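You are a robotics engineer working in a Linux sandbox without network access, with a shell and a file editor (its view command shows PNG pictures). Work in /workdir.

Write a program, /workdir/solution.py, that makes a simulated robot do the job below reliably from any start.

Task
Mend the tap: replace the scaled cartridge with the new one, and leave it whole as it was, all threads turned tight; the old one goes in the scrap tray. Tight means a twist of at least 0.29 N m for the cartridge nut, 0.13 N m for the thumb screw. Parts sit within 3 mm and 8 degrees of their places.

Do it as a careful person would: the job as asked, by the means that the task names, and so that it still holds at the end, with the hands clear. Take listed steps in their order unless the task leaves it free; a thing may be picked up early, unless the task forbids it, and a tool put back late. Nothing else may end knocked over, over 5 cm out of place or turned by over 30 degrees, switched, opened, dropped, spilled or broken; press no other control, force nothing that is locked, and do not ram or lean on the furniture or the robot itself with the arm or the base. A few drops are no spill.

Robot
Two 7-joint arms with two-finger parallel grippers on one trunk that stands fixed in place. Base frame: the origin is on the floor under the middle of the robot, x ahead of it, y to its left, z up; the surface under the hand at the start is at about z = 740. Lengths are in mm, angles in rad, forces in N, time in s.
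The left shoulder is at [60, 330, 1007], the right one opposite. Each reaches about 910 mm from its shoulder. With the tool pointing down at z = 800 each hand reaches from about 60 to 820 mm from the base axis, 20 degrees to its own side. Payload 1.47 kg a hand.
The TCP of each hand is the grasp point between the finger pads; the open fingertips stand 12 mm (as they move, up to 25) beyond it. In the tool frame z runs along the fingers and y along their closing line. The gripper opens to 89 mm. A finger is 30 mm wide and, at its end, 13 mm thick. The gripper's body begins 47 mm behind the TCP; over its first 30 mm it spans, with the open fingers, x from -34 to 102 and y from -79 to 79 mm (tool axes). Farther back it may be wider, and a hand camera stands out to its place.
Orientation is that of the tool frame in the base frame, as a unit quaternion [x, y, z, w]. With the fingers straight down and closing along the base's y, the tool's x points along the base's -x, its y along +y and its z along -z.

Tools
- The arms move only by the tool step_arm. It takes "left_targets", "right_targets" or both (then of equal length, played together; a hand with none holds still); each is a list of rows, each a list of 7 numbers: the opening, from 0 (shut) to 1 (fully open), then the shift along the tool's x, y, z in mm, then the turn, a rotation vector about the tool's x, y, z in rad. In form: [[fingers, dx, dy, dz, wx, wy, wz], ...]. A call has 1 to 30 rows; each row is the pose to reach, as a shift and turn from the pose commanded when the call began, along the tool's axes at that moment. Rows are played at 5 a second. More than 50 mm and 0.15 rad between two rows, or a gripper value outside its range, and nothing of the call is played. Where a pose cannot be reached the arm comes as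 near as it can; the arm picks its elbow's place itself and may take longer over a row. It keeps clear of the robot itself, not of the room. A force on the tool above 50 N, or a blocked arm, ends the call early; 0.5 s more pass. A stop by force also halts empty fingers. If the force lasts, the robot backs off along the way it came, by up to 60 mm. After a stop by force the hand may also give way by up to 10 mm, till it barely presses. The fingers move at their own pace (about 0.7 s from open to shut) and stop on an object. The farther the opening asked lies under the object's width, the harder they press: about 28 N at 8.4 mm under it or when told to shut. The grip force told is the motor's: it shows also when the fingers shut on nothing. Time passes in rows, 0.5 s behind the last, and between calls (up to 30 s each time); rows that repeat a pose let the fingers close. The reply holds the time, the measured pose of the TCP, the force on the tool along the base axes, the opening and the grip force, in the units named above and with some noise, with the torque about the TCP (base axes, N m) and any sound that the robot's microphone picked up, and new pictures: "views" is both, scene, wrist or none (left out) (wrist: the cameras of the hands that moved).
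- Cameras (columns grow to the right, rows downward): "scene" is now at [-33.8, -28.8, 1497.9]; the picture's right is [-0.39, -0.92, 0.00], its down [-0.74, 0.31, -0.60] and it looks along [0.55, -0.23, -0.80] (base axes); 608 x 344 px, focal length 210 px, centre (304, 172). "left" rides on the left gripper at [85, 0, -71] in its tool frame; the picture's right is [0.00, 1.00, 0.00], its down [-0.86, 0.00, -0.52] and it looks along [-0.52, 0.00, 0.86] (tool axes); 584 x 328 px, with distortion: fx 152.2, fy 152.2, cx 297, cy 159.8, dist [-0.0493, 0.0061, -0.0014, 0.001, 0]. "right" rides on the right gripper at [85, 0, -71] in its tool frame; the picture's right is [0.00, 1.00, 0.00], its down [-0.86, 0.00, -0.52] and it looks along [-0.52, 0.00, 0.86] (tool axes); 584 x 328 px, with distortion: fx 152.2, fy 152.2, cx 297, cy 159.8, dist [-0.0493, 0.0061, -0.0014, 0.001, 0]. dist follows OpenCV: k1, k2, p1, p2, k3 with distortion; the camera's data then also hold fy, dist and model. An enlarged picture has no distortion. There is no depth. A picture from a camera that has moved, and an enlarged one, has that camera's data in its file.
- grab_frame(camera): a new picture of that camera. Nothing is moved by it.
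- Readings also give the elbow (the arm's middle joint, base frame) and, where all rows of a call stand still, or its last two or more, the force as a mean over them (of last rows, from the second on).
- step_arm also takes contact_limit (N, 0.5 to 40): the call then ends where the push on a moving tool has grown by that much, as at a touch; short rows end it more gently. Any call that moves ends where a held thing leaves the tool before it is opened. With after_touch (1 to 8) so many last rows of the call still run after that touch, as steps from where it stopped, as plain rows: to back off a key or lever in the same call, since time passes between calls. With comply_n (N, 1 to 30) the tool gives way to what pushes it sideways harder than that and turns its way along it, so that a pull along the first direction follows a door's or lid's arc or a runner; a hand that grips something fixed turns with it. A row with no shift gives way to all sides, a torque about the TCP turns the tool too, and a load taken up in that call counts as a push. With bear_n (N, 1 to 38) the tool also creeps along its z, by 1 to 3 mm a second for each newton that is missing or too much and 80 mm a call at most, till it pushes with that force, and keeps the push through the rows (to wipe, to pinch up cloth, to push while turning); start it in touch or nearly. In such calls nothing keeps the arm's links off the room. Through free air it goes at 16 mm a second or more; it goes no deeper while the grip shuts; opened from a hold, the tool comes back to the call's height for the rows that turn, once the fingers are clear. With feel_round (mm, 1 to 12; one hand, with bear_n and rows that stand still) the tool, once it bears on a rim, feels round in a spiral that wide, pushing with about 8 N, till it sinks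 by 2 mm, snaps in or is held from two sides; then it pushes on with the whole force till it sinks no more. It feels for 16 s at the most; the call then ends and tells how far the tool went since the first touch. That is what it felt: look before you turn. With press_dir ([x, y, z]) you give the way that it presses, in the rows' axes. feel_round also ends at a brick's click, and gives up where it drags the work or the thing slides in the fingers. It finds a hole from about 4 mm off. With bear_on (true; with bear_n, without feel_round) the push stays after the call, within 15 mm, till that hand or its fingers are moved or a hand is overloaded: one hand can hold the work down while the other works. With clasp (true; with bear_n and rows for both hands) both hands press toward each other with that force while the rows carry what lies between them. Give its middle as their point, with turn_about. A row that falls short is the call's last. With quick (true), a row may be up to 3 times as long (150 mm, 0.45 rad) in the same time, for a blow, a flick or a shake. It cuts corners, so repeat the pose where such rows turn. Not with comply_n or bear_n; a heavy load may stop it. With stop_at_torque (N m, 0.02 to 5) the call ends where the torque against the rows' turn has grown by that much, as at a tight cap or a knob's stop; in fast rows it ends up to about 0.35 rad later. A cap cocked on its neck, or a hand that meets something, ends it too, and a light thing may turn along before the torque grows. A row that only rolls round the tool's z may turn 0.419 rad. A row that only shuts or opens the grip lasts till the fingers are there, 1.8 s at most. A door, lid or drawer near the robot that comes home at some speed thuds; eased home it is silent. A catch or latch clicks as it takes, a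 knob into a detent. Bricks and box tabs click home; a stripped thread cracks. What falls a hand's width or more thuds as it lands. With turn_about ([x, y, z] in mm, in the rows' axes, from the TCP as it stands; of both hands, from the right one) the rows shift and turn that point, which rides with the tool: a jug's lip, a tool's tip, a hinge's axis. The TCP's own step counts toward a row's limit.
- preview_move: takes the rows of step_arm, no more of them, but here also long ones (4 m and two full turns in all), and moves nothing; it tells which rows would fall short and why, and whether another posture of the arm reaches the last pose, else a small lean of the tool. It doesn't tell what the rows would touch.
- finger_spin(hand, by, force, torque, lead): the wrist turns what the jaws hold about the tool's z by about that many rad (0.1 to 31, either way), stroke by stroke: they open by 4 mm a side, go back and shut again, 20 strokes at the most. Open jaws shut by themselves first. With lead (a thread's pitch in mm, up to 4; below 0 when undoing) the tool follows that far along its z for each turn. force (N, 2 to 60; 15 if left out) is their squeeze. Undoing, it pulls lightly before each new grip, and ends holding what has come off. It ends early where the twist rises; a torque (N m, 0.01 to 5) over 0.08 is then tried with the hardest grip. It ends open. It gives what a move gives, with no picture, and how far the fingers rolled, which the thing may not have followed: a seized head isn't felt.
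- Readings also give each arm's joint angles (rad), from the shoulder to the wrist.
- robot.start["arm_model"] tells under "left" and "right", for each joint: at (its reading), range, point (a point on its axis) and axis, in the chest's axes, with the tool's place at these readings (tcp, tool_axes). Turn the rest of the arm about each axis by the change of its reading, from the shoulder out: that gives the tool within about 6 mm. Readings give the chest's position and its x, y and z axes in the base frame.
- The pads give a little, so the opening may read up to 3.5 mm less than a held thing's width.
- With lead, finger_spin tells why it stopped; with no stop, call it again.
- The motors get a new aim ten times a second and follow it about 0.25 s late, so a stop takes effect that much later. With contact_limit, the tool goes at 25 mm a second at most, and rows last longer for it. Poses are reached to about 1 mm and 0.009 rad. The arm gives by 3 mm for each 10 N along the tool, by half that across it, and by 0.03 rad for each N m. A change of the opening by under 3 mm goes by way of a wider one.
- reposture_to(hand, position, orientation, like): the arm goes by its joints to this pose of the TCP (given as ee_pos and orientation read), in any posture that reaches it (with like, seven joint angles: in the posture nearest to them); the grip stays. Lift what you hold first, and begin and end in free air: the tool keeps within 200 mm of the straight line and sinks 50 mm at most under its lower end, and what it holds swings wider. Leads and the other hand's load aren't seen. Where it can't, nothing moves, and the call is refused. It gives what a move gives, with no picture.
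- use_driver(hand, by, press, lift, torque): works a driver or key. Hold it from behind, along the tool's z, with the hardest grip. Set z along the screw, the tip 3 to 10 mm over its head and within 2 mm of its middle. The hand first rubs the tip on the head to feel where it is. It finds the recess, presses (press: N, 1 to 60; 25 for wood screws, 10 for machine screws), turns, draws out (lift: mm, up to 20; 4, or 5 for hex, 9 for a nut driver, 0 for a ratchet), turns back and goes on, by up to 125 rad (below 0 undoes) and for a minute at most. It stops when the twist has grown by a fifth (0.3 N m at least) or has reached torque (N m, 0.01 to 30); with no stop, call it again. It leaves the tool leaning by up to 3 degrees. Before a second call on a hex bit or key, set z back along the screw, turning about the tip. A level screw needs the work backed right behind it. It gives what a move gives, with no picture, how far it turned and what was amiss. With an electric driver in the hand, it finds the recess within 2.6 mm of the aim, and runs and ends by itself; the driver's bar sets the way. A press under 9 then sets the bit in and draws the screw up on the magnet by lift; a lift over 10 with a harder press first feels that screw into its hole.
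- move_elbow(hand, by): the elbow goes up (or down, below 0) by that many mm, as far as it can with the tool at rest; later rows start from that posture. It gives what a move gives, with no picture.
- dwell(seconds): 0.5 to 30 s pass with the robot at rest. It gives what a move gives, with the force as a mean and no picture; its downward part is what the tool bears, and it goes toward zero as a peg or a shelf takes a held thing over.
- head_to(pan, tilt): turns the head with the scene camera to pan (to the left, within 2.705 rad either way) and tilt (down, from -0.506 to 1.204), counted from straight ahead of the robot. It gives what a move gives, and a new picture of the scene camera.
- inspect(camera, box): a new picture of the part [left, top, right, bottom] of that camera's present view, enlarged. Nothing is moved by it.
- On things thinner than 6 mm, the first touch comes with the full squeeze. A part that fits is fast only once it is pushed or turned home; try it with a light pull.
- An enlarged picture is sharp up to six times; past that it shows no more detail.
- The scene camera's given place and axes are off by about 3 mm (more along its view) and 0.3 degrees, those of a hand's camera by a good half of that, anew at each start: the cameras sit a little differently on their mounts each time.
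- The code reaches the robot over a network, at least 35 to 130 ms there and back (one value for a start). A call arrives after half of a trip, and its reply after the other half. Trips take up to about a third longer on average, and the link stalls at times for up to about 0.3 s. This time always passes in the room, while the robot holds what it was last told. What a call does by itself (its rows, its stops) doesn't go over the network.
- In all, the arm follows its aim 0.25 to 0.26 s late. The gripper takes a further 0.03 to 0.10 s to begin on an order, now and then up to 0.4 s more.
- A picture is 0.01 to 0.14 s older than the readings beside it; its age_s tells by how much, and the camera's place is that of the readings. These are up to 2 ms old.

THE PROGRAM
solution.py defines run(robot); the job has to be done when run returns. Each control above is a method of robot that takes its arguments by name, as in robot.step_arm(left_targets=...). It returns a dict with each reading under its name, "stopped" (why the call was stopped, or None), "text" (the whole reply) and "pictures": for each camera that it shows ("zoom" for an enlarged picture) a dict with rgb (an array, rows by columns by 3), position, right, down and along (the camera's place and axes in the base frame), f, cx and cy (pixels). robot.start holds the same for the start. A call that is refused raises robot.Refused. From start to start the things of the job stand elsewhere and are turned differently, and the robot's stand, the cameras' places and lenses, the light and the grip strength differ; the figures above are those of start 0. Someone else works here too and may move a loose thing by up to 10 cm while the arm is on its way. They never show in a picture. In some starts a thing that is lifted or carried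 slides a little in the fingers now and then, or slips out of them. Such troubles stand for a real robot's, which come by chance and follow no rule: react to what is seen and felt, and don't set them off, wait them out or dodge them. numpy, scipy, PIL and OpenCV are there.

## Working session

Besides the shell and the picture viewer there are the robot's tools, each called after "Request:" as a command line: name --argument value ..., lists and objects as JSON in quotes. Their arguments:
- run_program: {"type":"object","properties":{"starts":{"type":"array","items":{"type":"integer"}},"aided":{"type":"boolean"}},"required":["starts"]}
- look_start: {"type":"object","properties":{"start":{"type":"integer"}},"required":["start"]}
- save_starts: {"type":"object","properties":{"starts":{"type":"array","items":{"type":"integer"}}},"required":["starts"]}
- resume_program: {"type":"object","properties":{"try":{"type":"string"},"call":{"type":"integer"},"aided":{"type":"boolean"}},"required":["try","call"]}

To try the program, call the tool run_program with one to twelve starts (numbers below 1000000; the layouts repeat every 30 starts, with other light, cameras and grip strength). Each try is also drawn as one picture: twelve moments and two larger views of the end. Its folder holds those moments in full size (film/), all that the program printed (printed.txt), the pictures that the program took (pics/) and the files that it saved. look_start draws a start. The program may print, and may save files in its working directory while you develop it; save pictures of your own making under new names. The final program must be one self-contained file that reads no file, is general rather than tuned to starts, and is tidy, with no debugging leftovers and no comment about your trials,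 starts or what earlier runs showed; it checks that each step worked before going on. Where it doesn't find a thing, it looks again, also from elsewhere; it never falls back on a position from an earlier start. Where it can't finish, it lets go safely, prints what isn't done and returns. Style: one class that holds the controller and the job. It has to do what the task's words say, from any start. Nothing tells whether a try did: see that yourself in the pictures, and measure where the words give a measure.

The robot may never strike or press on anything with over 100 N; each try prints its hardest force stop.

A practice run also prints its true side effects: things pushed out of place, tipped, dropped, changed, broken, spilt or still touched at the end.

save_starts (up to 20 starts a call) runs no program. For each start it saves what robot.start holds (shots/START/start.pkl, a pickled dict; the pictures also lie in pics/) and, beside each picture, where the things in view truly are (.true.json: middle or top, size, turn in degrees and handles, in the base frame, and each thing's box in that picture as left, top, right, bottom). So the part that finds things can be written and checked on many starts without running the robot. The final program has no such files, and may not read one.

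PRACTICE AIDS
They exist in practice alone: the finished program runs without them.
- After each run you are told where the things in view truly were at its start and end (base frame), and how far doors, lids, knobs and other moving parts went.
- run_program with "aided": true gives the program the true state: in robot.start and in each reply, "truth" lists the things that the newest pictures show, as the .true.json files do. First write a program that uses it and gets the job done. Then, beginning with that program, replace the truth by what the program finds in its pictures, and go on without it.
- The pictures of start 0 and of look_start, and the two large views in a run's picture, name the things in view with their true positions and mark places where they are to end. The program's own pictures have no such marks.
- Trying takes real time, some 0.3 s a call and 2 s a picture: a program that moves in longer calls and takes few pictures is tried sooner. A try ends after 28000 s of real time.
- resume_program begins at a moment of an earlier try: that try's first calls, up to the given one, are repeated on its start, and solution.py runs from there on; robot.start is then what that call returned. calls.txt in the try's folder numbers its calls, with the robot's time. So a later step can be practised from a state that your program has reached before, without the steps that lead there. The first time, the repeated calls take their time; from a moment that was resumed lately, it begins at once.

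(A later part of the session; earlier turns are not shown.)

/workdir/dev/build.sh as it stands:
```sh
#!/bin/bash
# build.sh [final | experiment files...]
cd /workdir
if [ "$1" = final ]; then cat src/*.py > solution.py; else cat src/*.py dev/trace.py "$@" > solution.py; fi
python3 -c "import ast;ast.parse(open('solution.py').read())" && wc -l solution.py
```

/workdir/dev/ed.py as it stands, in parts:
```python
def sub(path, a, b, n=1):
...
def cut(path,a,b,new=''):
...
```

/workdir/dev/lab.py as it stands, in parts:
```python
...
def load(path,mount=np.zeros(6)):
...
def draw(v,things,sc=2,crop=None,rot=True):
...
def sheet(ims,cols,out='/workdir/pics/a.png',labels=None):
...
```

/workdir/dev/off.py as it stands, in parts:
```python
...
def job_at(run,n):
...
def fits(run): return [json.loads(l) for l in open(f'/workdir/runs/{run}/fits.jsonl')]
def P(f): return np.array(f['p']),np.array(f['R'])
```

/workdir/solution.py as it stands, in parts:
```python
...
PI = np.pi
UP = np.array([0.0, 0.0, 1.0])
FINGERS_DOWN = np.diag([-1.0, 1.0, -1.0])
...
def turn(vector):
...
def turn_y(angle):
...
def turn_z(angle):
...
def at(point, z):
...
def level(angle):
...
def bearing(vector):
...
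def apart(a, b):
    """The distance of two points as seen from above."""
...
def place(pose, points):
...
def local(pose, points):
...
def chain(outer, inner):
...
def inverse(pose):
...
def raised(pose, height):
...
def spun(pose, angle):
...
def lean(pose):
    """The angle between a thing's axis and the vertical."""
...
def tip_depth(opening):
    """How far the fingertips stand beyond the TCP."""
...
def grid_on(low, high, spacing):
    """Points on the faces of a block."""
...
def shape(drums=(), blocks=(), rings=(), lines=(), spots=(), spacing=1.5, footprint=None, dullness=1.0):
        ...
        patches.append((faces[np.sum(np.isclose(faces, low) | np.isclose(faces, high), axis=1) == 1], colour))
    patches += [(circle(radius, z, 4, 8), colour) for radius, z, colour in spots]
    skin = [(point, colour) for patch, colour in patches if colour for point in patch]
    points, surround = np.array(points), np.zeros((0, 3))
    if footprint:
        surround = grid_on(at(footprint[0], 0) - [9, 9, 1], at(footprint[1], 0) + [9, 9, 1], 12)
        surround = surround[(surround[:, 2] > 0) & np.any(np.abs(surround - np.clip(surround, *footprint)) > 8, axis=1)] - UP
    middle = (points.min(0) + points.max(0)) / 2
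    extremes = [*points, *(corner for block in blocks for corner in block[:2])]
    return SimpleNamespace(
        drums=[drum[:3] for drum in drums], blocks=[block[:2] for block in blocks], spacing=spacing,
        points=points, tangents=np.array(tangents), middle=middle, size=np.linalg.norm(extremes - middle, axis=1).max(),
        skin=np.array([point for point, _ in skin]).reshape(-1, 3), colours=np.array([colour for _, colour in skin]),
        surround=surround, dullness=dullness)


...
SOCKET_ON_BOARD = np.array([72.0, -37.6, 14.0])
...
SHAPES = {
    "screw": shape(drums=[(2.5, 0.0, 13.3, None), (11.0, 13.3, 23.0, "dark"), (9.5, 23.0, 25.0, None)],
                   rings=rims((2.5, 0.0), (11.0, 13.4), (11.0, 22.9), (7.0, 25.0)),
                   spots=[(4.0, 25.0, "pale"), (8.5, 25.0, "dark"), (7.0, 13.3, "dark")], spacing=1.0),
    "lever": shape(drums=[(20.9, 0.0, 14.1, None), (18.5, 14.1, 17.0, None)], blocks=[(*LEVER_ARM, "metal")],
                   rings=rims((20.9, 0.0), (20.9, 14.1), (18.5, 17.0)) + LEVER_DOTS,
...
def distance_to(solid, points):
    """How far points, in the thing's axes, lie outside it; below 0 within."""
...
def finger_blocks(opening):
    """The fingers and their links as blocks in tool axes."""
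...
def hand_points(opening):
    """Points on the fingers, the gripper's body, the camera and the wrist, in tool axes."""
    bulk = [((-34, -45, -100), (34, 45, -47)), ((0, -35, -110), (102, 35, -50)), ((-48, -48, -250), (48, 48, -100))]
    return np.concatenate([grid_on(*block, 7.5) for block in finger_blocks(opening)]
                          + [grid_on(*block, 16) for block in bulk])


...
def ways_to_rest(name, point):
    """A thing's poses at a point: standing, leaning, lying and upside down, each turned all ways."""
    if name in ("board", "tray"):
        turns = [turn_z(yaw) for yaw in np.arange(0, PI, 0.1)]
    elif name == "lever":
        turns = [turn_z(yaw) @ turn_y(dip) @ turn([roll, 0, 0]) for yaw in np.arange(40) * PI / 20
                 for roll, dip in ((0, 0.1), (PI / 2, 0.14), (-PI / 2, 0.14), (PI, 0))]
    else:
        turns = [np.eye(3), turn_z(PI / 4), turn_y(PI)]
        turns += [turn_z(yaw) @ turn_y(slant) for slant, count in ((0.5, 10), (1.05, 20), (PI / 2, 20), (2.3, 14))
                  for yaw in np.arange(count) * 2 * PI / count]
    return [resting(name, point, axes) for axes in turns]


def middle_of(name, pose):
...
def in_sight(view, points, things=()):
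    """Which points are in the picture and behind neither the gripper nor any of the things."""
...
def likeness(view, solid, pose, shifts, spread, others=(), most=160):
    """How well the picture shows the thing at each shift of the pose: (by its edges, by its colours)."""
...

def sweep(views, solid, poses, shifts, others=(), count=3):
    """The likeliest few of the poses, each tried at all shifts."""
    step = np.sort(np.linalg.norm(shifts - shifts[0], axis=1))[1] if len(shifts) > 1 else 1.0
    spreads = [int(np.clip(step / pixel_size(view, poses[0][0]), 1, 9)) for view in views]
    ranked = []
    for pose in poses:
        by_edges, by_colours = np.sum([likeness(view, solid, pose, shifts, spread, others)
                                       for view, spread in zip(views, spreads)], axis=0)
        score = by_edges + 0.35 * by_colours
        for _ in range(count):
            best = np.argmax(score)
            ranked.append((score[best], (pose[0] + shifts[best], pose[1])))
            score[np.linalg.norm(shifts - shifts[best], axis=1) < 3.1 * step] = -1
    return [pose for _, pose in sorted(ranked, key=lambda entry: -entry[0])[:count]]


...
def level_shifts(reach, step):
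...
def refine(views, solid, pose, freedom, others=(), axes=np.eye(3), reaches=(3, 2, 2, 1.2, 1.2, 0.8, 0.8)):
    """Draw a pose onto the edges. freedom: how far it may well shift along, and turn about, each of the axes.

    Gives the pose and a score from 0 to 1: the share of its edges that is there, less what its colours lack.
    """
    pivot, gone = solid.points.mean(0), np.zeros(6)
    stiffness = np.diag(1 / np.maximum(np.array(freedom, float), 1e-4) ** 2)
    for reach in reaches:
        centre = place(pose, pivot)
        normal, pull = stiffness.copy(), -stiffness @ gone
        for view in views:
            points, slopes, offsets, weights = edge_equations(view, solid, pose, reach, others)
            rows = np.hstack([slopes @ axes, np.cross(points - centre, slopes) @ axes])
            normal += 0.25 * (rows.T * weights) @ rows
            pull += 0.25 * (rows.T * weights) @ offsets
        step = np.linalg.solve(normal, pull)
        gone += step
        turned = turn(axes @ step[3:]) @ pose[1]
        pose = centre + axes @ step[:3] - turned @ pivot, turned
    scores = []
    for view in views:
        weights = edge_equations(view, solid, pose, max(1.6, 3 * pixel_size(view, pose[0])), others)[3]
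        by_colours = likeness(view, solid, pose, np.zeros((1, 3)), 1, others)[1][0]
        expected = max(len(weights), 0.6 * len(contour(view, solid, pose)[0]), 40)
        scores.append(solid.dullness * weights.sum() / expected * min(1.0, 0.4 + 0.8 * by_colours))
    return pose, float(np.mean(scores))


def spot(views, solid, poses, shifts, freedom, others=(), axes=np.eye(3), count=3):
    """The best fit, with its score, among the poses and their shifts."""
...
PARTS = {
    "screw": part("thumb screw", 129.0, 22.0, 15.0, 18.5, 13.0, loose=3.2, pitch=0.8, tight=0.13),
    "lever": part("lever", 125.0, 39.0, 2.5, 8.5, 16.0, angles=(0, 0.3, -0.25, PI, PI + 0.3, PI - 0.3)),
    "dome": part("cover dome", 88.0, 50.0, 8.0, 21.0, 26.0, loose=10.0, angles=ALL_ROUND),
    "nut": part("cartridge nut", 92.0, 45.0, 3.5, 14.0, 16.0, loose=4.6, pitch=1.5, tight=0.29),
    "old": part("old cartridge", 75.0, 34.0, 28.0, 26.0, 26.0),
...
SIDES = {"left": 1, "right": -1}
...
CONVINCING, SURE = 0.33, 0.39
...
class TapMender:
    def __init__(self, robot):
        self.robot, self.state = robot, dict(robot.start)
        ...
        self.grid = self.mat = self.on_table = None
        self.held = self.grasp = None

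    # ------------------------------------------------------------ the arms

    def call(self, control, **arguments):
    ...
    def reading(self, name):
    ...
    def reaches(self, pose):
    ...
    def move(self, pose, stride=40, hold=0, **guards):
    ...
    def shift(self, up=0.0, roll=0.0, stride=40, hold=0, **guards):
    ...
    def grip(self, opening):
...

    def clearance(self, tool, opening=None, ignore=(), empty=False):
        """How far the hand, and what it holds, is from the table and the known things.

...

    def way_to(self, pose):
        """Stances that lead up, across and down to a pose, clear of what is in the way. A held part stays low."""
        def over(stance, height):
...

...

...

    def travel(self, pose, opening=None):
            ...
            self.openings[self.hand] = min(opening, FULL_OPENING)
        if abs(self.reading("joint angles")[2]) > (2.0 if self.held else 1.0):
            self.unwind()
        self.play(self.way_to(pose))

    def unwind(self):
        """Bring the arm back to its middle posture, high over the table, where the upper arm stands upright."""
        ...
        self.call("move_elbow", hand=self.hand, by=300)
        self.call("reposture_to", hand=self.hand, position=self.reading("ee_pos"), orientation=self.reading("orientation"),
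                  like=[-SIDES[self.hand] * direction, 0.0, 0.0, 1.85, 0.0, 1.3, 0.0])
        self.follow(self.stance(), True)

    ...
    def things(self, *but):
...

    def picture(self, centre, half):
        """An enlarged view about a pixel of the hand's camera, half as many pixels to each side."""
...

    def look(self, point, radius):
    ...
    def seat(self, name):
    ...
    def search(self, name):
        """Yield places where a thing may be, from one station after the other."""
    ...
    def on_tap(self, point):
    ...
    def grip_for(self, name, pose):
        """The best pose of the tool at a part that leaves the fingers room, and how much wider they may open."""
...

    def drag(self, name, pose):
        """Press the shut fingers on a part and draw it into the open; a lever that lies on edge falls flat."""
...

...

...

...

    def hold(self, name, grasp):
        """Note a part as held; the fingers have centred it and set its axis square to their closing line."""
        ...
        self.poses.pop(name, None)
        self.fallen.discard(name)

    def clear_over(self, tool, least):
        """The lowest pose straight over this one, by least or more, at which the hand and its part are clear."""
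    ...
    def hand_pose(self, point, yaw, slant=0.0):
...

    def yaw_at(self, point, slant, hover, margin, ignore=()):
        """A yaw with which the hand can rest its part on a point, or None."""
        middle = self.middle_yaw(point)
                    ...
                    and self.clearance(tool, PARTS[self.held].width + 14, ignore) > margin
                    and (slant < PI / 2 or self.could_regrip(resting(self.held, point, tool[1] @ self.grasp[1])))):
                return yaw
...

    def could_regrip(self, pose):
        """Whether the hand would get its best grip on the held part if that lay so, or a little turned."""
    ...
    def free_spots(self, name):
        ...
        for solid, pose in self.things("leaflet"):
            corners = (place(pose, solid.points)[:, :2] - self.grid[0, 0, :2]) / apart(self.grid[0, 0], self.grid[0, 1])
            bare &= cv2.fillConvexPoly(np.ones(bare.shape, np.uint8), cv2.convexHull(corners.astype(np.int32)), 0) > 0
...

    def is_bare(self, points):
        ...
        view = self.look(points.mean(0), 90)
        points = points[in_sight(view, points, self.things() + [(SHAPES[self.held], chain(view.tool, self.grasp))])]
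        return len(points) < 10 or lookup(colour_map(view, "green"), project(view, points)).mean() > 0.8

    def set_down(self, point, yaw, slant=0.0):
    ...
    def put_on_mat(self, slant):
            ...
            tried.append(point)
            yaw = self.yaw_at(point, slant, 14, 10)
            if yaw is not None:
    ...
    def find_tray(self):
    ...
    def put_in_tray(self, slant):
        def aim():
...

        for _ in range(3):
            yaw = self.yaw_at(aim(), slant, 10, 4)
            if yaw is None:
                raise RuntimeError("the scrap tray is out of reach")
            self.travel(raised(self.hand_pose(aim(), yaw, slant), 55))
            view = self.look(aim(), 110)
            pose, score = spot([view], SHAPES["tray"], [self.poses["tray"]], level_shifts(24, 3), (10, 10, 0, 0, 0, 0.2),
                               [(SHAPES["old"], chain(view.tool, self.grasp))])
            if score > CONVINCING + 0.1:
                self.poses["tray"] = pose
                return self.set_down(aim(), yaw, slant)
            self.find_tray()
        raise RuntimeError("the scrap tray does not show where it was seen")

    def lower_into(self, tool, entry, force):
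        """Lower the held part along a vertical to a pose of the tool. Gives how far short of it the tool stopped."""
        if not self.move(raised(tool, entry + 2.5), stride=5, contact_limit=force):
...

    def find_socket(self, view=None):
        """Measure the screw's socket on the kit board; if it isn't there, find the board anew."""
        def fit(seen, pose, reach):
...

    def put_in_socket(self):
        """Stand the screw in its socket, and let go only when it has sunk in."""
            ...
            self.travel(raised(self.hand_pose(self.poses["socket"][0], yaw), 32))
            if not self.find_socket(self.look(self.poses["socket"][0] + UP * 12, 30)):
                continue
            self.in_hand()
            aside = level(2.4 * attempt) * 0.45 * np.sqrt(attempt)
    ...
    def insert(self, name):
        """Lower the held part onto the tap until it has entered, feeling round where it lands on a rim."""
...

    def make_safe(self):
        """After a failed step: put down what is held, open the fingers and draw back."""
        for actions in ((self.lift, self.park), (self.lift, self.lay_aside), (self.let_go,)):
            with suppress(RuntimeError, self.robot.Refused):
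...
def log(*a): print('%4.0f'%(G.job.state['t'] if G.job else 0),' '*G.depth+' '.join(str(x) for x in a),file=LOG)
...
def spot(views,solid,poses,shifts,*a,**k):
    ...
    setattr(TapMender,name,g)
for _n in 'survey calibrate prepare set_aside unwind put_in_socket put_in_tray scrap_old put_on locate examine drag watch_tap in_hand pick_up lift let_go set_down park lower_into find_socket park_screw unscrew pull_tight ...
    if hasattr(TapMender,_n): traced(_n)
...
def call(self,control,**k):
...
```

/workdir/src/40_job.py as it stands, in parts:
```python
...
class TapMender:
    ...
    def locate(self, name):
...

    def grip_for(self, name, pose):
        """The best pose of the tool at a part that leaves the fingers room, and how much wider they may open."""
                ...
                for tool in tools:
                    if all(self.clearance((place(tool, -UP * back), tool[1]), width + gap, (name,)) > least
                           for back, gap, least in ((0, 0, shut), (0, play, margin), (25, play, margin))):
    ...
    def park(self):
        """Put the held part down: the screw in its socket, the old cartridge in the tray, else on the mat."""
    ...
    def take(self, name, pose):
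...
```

```bash
cd /workdir && python3 - <<'EOF'
import sys; sys.path.insert(0,'dev')
from ed import *
# hand model, lever poses
sub('s','''    bulk = [((-34, -45, -100), (34, 45, -47)), ((0, -35, -110), (102, 35, -50)), ((-48, -48, -250), (48, 48, -100))]
    return np.concatenate([grid_on(*block, 7.5) for block in finger_blocks(opening)]
                          + [grid_on(*block, 16) for block in bulk])''','''    bulk = [((-34, -45, -100), (34, 45, -47)), ((-12, -79, -90), (12, 79, -34)), ((0, -35, -110), (102, 35, -50)),
            ((-48, -48, -250), (48, 48, -100))]
    points = np.concatenate([grid_on(*block, 7.5) for block in finger_blocks(opening)]
                            + [grid_on(*block, 14) for block in bulk])
    return points''')
sub('s','''    points = np.concatenate([grid_on(*block, 7.5) for block in finger_blocks(opening)]
                            + [grid_on(*block, 14) for block in bulk])
    return points''','''    return np.concatenate([grid_on(*block, 7.5) for block in finger_blocks(opening)]
                          + [grid_on(*block, 14) for block in bulk])''')
sub('s','''((-12, -79, -90), (12, 79, -34)), ((0, -35, -110), (102, 35, -50)),
            ((-48, -48, -250), (48, 48, -100))]''','''((0, -35, -110), (102, 35, -50)), ((-48, -48, -250), (48, 48, -100)),
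            ((-12, 52, -90), (12, 79, -34)), ((-12, -79, -90), (12, -52, -34))]''')
sub('s','"""Points on the fingers, the gripper\'s body, the camera and the wrist, in tool axes."""','"""Points on the fingers, the gripper\'s body, the camera, the wrist and the outer links, in tool axes."""')
sub('s','''        turns = [turn_z(yaw) @ turn_y(dip) @ turn([roll, 0, 0]) for yaw in np.arange(40) * PI / 20
                 for roll, dip in ((0, 0.1), (PI / 2, 0.14), (-PI / 2, 0.14), (PI, 0))]''','''        turns = [turn_z(yaw) @ turn_y(dip) @ turn([roll * PI / 4, 0, 0]) for yaw in np.arange(40) * PI / 20
                 for roll, dip in enumerate((0.1, 0.18, 0.14, 0.12, 0.0, 0.12, 0.14, 0.18))]''')
sub('s','''        surround=surround, dullness=dullness)''','''        hull=np.array(extremes), surround=surround, dullness=dullness)''')
sub('s','''    extremes = [*points, *(corner for block in blocks for corner in block[:2])]''','''    extremes = np.concatenate([points, *(grid_on(low, high, 1e3) for low, high, _ in blocks)])''')
sub('s','hull=np.array(extremes)','extremes=extremes')
sub('j','corners = (place(pose, solid.points)[:, :2] - self.grid','corners = (place(pose, solid.extremes)[:, :2] - self.grid')
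# colour share
sub('v','''def sweep(views''','''def colour_share(view, solid, pose, others):
    """How much of a thing shows in its colours."""
    return likeness(view, solid, pose, np.zeros((1, 3)), 1, others)[1][0]


def sweep(views''')
sub('v','''        by_colours = likeness(view, solid, pose, np.zeros((1, 3)), 1, others)[1][0]
''','''        by_colours = colour_share(view, solid, pose, others)
''')
# clearance
cut('j','    def clearance(self','    def way_to(self','''    def gap(self, points, ignore=()):
        """How far points are from the known things. A part that is missing may stand high on the tap."""
        least = 60.0
        for solid, pose in self.things(*ignore) + [(SHAPES[name], raised(self.seat(name), 22)) for name in self.missing()]:
            near = points[np.linalg.norm(points - place(pose, solid.middle), axis=1) < solid.size + least]
            least = distance_to(solid, local(pose, near)).min(initial=least)
        return least

    def missing(self):
        return [name for name in PARTS if name in self.last_seen and name not in self.poses and name != self.held]

    def clearance(self, tool, opening=None, ignore=(), empty=False):
        """How far the hand, and what it holds, is from the things and the table, where a missing part may stand."""
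        points = hand_points(round(self.reading("width") if opening is None else opening))
        if self.held and not empty:
            points = np.concatenate([points, place(self.grasp, SHAPES[self.held].points[::2])])
        points = place(tool, points)
        return min(self.gap(points, ignore), points[:, 2].min() - self.table - 75 * bool(self.missing()))

''')
sub('j','''        if abs(self.reading("joint angles")[2]) > (2.0 if self.held else 1.0):
            self.unwind()
''','''        twist = abs(self.reading("joint angles")[2])
        if twist > 2.4 and apart(self.tool()[0], pose[0]) > 50 if self.held else twist > 1.0:
            self.unwind()
''')
sub('j','''        self.call("reposture_to", hand=self.hand, position=self.reading("ee_pos"), orientation=self.reading("orientation"),
                  like=[-SIDES[self.hand] * direction, 0.0, 0.0, 1.85, 0.0, 1.3, 0.0])
''','''        with suppress(self.robot.Refused):
            self.call("reposture_to", hand=self.hand, position=self.reading("ee_pos"),
                      orientation=self.reading("orientation"), like=[-SIDES[self.hand] * direction, 0, 0, 1.85, 0, 1.3, 0])
''')
cut('j','    def drag(self','    def hold(self','''    def nudge(self, name, pose):
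        """Push a part into the open with the shut fingers; a lever that lies on edge is pushed over."""
        def path(way, depth, roll):
            upper = points[points[:, 2] > top - depth - 2] - centre
            behind = (upper[np.abs(upper @ np.cross(UP, way)) < 20] @ way).min(initial=0) - 19
            start = at(centre + way * behind, top - depth + tip_depth(0))
            return [(start + way * far, turn_z(bearing(way) + roll) @ FINGERS_DOWN) for far in (0, 16, 32, 48)]

        def merit(choice):
            way, depth, _ = choice
            if not all(self.reaches(tool) and self.clearance(tool, 0, (name,)) > 1 for tool in path(*choice)):
                return -np.inf
            rooms = [min(self.gap(points + way * far + UP * 3, (name,)), 25) for far in (8, 22, 44)]
            return (sum(rooms) + 12 * min(*rooms, 0) + depth - 0.15 * apart(centre + way * 44, self.poses["body"][0])
                    + 80 * on_edge * way @ pose[1][:, 2] + self.dice.uniform(0, 12))

        points, centre = place(pose, SHAPES[name].points), place(pose, UP * PARTS[name].waist)
        top, on_edge = points[:, 2].max(), name == "lever" and 0.45 < lean(pose) < 2.7
        choices = [(level(angle), depth, roll) for angle in np.arange(24) * PI / 12 for depth in (13, 8.5, 5)
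                   for roll in np.arange(4) * PI / 2]
        merits = list(map(merit, choices))
        if max(merits) > -np.inf:
            start, *_, end = path(*choices[np.argmax(merits)])
            self.travel(raised(start, 20), 0)
            if not self.move(start, stride=5, contact_limit=3):
                self.move(end, stride=3, contact_limit=6)
                self.poses[name] = pose[0] + 0.9 * at(self.tool()[0] - start[0], 0), pose[1]
            self.shift(up=45, stride=10)

    def pick_up(self, name, pose):
        data = PARTS[name]
        tool, play = self.grip_for(name, pose)
        self.misses += 1
        if tool is None or (self.misses > 2 and not self.on_tap(pose[0])):
            self.misses = 0
            self.nudge(name, pose)
            raise RuntimeError(f"the fingers had no room at the {data.label}")
        inner = local(tool, place(pose, SHAPES[name].points))
        before = place(tool, -UP * (tip_depth(data.width) - inner[np.abs(inner[:, 0]) < 20, 2].min() + 8)), tool[1]
        self.travel(before, data.width + play)
        if self.move(tool, stride=5, contact_limit=5):
            self.shift(up=2.5)
        grasp = chain(inverse(self.tool()), pose)
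        self.grip(0)
        if not data.width - 5 < self.reading("width") < data.width + 4.5:
            raise RuntimeError(f"the fingers did not close on the {data.label}")
        self.hold(name, grasp)

''')
sub('j','''        self.fallen.discard(name)
''','''        self.fallen.discard(name)
        self.misses = 0
''')
sub('j','''        self.held = self.grasp = None
''','''        self.held = self.grasp = None
        self.misses, self.dice = 0, np.random.default_rng(0)
''')
sub('j','''    def yaw_at(self, point, slant, hover, margin, ignore=()):
        """A yaw with which the hand can rest its part on a point, or None."""''','''    def yaw_at(self, point, slant, hover, margin, ignore=(), regrip=False):
        """A yaw with which the hand can rest its part on a point, if need be to grip it anew, or None."""''')
sub('j','(slant < PI / 2 or self.could_regrip(','(not regrip or self.could_regrip(')
sub('j','yaw = self.yaw_at(point, slant, 14, 10)','yaw = self.yaw_at(point, slant, 14, 10, regrip=slant >= PI / 2 and self.held != "old")')
cut('j','''        for _ in range(3):
            yaw = self.yaw_at(aim()''','    def lower_into(self','''        for _ in range(3):
            yaws = (self.yaw_at(aim(), slant, 10, 4, ignore) for ignore in ((), ("tray",)))
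            yaw = next((yaw for yaw in yaws if yaw is not None), None)
            if yaw is None:
                raise RuntimeError("the scrap tray is out of reach")
            self.travel(raised(self.hand_pose(aim(), yaw, slant), 55))
            view = self.look(aim(), 110)
            pose = spot([view], SHAPES["tray"], [self.poses["tray"]], level_shifts(24, 3), (10, 10, 0, 0, 0, 0.2),
                        self.held_thing())[0]
            if colour_share(view, SHAPES["tray"], pose, self.held_thing()) > 0.8:
                self.poses["tray"] = pose
                return self.set_down(aim(), yaw, slant)
            self.find_tray()
        raise RuntimeError("the scrap tray does not show where it was seen")

''')
sub('j','''    def picture(self, centre, half):''','''    def held_thing(self):
        return [(SHAPES[self.held], chain(self.tool(), self.grasp))] if self.held else []

    def picture(self, centre, half):''')
sub('j','in_sight(view, points, self.things() + [(SHAPES[self.held], chain(view.tool, self.grasp))])','in_sight(view, points, self.things() + self.held_thing())')
cut('j','    def find_socket(self','    def put_in_socket(self','''    def fit_socket(self, view, guess):
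        return spot([view], SHAPES["socket"], [guess], level_shifts(14, 1), (3, 3, 0.2, 0, 0, 0),
                    self.things("socket", "screw"))

    def find_socket(self):
        """Find the kit board, and the screw's socket at one of its ends."""
        for board in self.search("board"):
            self.poses["board"] = board
            guesses = [(place(spun(board, angle), SOCKET_ON_BOARD), np.eye(3)) for angle in (0, PI)]
            pose, score = max((self.fit_socket(self.look(guess[0], 40), guess) for guess in guesses), key=lambda fit: fit[1])
            if score > SURE:
                self.poses["socket"] = pose
                return
        raise RuntimeError("the socket for the thumb screw was not found")

    def socket_in_place(self):
        """Measure the socket from close by. Where the held screw hides it, only the touch can tell."""
        socket = self.poses["socket"]
        view = self.look(socket[0] + UP * 12, 30)
        pose, score = self.fit_socket(view, socket)
        if score > CONVINCING:
            self.poses["socket"] = pose
        return score > CONVINCING or in_sight(view, place(socket, SHAPES["socket"].points), self.held_thing()).mean() < 0.6

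''')
sub('j','''            if not self.find_socket(self.look(self.poses["socket"][0] + UP * 12, 30)):
                continue
''','''            if not self.socket_in_place():
                self.find_socket()
                continue
''')
sub('j','''        for actions in ((self.lift, self.park), (self.lift, self.lay_aside), (self.let_go,)):''','''        for actions in ((self.lift, self.park), (self.lift, self.lay_aside), (self.touch_down,), (self.let_go,)):''')
sub('j','''    def make_safe(self):''','''    def touch_down(self):
        self.shift(up=self.table - self.tool()[0][2], stride=5, contact_limit=3)

    def make_safe(self):''')
sub('t','examine drag watch_tap','examine nudge socket_in_place watch_tap')
EOF
dev/build.sh && python3 -m pyflakes solution.py 2>/dev/null | head; cat > dev/t20.py <<'EOF'
exec(open('/workdir/dev/off.py').read())
import re,time
for run,name in (('024_start37','screw'),('024_start31','screw'),('024_start27','old'),('024_start45','screw'),('024_start47','lever')):
    L=open(f'/workdir/runs/{run}/log.txt').read().split('\n'); last=None;k=0
    for l in L:
        m=re.search(r'any %s \[v(\d+) v(\d+)\]'%name,l)
        if m: last=int(m[1])
        if '> drag' in l and k<2:
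            k+=1; job=job_at(run,last); job.state[job.hand+'_joint angles']=[0]*7
            m=re.search(r'\(\[(.*?)\] ln(\S+) x(\S+) z(\S+)\)',l); p=np.array(m[1].split(),float)
            pose=P(min([f for f in fits(run) if last in f['views'] and f['name']==name],key=lambda f:np.linalg.norm(f['p']-p)+5*abs(lean(P(f))-float(m[2])))); job.poses[name]=pose
            job.travel=lambda p,o=None: print('   travel',p[0],bearing(-p[1][:,0])); job.move=lambda p,**k: print('   move',p[0]); job.shift=lambda **k:0
            t=time.time(); print(run,name,middle_of(name,pose),'tap',job.poses['body'][0],job.grip_for(name,pose)[1],'%.1f'%(time.time()-t)); job.nudge(name,pose); print('%.1f'%(time.time()-t))
EOF
python3 dev/t20.py
```

```text
1788 solution.py
024_start37 screw [427.8   38.66 752.93] tap [496.77 -49.73 740.82] None 2.8
   travel [396.17  39.13 799.9 ] -1.5707963267948968
   move [396.17  39.13 779.9 ]
   move [444.17  39.13 779.9 ]
5.2
024_start37 screw [423.08  32.74 749.8 ] tap [496.77 -49.73 740.82] None 2.4
   travel [451.81  39.37 804.25] -1.3089969389957474
   move [451.81  39.37 784.25]
   move [405.45  26.94 784.25]
4.7
024_start31 screw [677.45  73.53 750.88] tap [646.91 -49.68 739.95] None 2.9
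   travel [645.55  80.08 801.36] -1.8325957145940468
   move [645.55  80.08 781.36]
   move [691.91  67.66 781.36]
6.0
024_start31 screw [683.16  71.39 748.08] tap [646.91 -49.68 739.95] None 2.9
   travel [651.4   70.81 799.08] -1.5707963267948968
   move [651.4   70.81 779.08]
   move [699.4   70.81 779.08]
6.6
024_start27 old [ 534.81 -145.28  757.66] tap [546.91 -49.81 740.94] None 0.7
   travel [ 585.28 -133.53  806.07] 1.8325957145940457
   move [ 585.28 -133.53  786.07]
   move [ 538.92 -145.95  786.07]
4.6
024_start27 old [ 526.33 -157.51  759.03] tap [546.91 -49.81 740.94] 6 1.1
   travel [ 543.68 -123.04  811.87] 1.0471975511965974
   move [ 543.68 -123.04  791.87]
   move [ 519.68 -164.61  791.87]
4.6
024_start45 screw [453.56 133.41 749.38] tap [496.69  50.12 740.58] None 2.6
   travel [426.98 119.68 803.81] -1.0471975511965974
   move [426.98 119.68 783.81]
   move [468.54 143.68 783.81]
4.5
024_start45 screw [453.55 132.99 749.29] tap [496.69  50.12 740.58] None 2.9
   travel [427.2  119.23 803.67] -1.0471975511965974
   move [427.2  119.23 783.67]
   move [468.77 143.23 783.67]
4.5
024_start47 lever [421.66  -9.   748.31] tap [546.82  49.98 740.79] None 1.8
3.2
024_start47 lever [421.04  -9.82 749.14] tap [546.82  49.98 740.79] None 2.5
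4.4
```

```bash
cd /workdir && cat > dev/t21.py <<'EOF'
exec(open('/workdir/dev/off.py').read())
import re,time
run,name='024_start47','lever'
for l in open(f'/workdir/runs/{run}/log.txt'):
    m=re.search(r'any %s \[v(\d+) v(\d+)\]'%name,l)
    if m: last=int(m[1])
    if '> drag' in l: print(l); break
job=job_at(run,last); pose=P([f for f in fits(run) if last in f['views'] and f['name']==name][-1]); print(pose,{k:p[0] for k,p in job.poses.items()})
c=middle_of(name,pose)
for a in range(0,12,2):
  for roll in range(4):
    way=level(a*PI/6); out=[]
    for far in (-40,8):
        t=(at(c+way*far,770),turn_z(a*PI/6+roll*PI/2)@FINGERS_DOWN); out+=[job.reaches(t),round(job.clearance(t,0,(name,)),1)]
    print(a,roll,out)
sheet([draw(view(run,last),[(SHAPES[name],pose)],1),draw(view(run,last-1),[(SHAPES[name],pose)],1)],2)
EOF
python3 dev/t21.py
```

```text
 332   > drag l lever ([421.2  -8.6 756.6] ln3.05 x1.76 z-0.45)

(array([422.04, -10.4 , 741.25]), array([[-0.19, -0.98, -0.02],
       [ 0.98, -0.19,  0.09],
       [-0.1 , -0.01,  1.  ]])) {'body': array([546.82,  49.98, 740.79]), 'dome': array([546.82,  49.98, 828.79]), 'nut': array([546.82,  49.98, 832.79]), 'old': array([546.82,  49.98, 815.79]), 'leaflet': array([632.8 , 169.68, 740.  ]), 'tray': array([ 559.45, -150.64,  740.79]), 'board': array([474.31, 297.37, 740.79]), 'socket': array([446.14, 220.91, 754.88]), 'new': array([397.68,   6.54, 740.36]), 'screw': array([446.74, 221.51, 757.07])}
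0 0 [np.True_, np.float64(-13.1), np.True_, np.float64(-7.1)]
0 1 [np.True_, np.float64(-13.1), np.True_, np.float64(-6.9)]
0 2 [np.True_, np.float64(-13.1), np.True_, np.float64(-7.1)]
0 3 [np.True_, np.float64(-13.1), np.True_, np.float64(-8.9)]
2 0 [np.True_, np.float64(4.7), np.True_, np.float64(-9.9)]
2 1 [np.True_, np.float64(-0.1), np.True_, np.float64(-11.0)]
2 2 [np.True_, np.float64(-10.6), np.True_, np.float64(-10.8)]
2 3 [np.False_, np.float64(-0.1), np.False_, np.float64(-11.0)]
4 0 [np.True_, np.float64(4.7), np.True_, np.float64(-13.1)]
4 1 [np.True_, np.float64(-2.4), np.True_, np.float64(-12.4)]
4 2 [np.False_, np.float64(-2.1), np.False_, np.float64(-13.1)]
4 3 [np.True_, np.float64(-2.4), np.True_, np.float64(-12.4)]
6 0 [np.True_, np.float64(-7.1), np.True_, np.float64(-13.1)]
6 1 [np.True_, np.float64(-8.9), np.True_, np.float64(-13.1)]
6 2 [np.True_, np.float64(-7.1), np.True_, np.float64(-13.1)]
6 3 [np.True_, np.float64(-3.5), np.True_, np.float64(-13.1)]
8 0 [np.True_, np.float64(-11.7), np.True_, np.float64(-10.8)]
8 1 [np.False_, np.float64(-12.5), np.False_, np.float64(-11.1)]
8 2 [np.True_, np.float64(-11.7), np.True_, np.float64(-9.7)]
8 3 [np.True_, np.float64(-12.5), np.True_, np.float64(-11.1)]
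10 0 [np.False_, np.float64(-13.1), np.False_, np.float64(1.2)]
10 1 [np.True_, np.float64(-13.1), np.True_, np.float64(-6.4)]
10 2 [np.True_, np.float64(-13.1), np.True_, np.float64(1.6)]
10 3 [np.True_, np.float64(-13.1), np.True_, np.float64(-10.8)]
```

View /workdir/pics/a.png

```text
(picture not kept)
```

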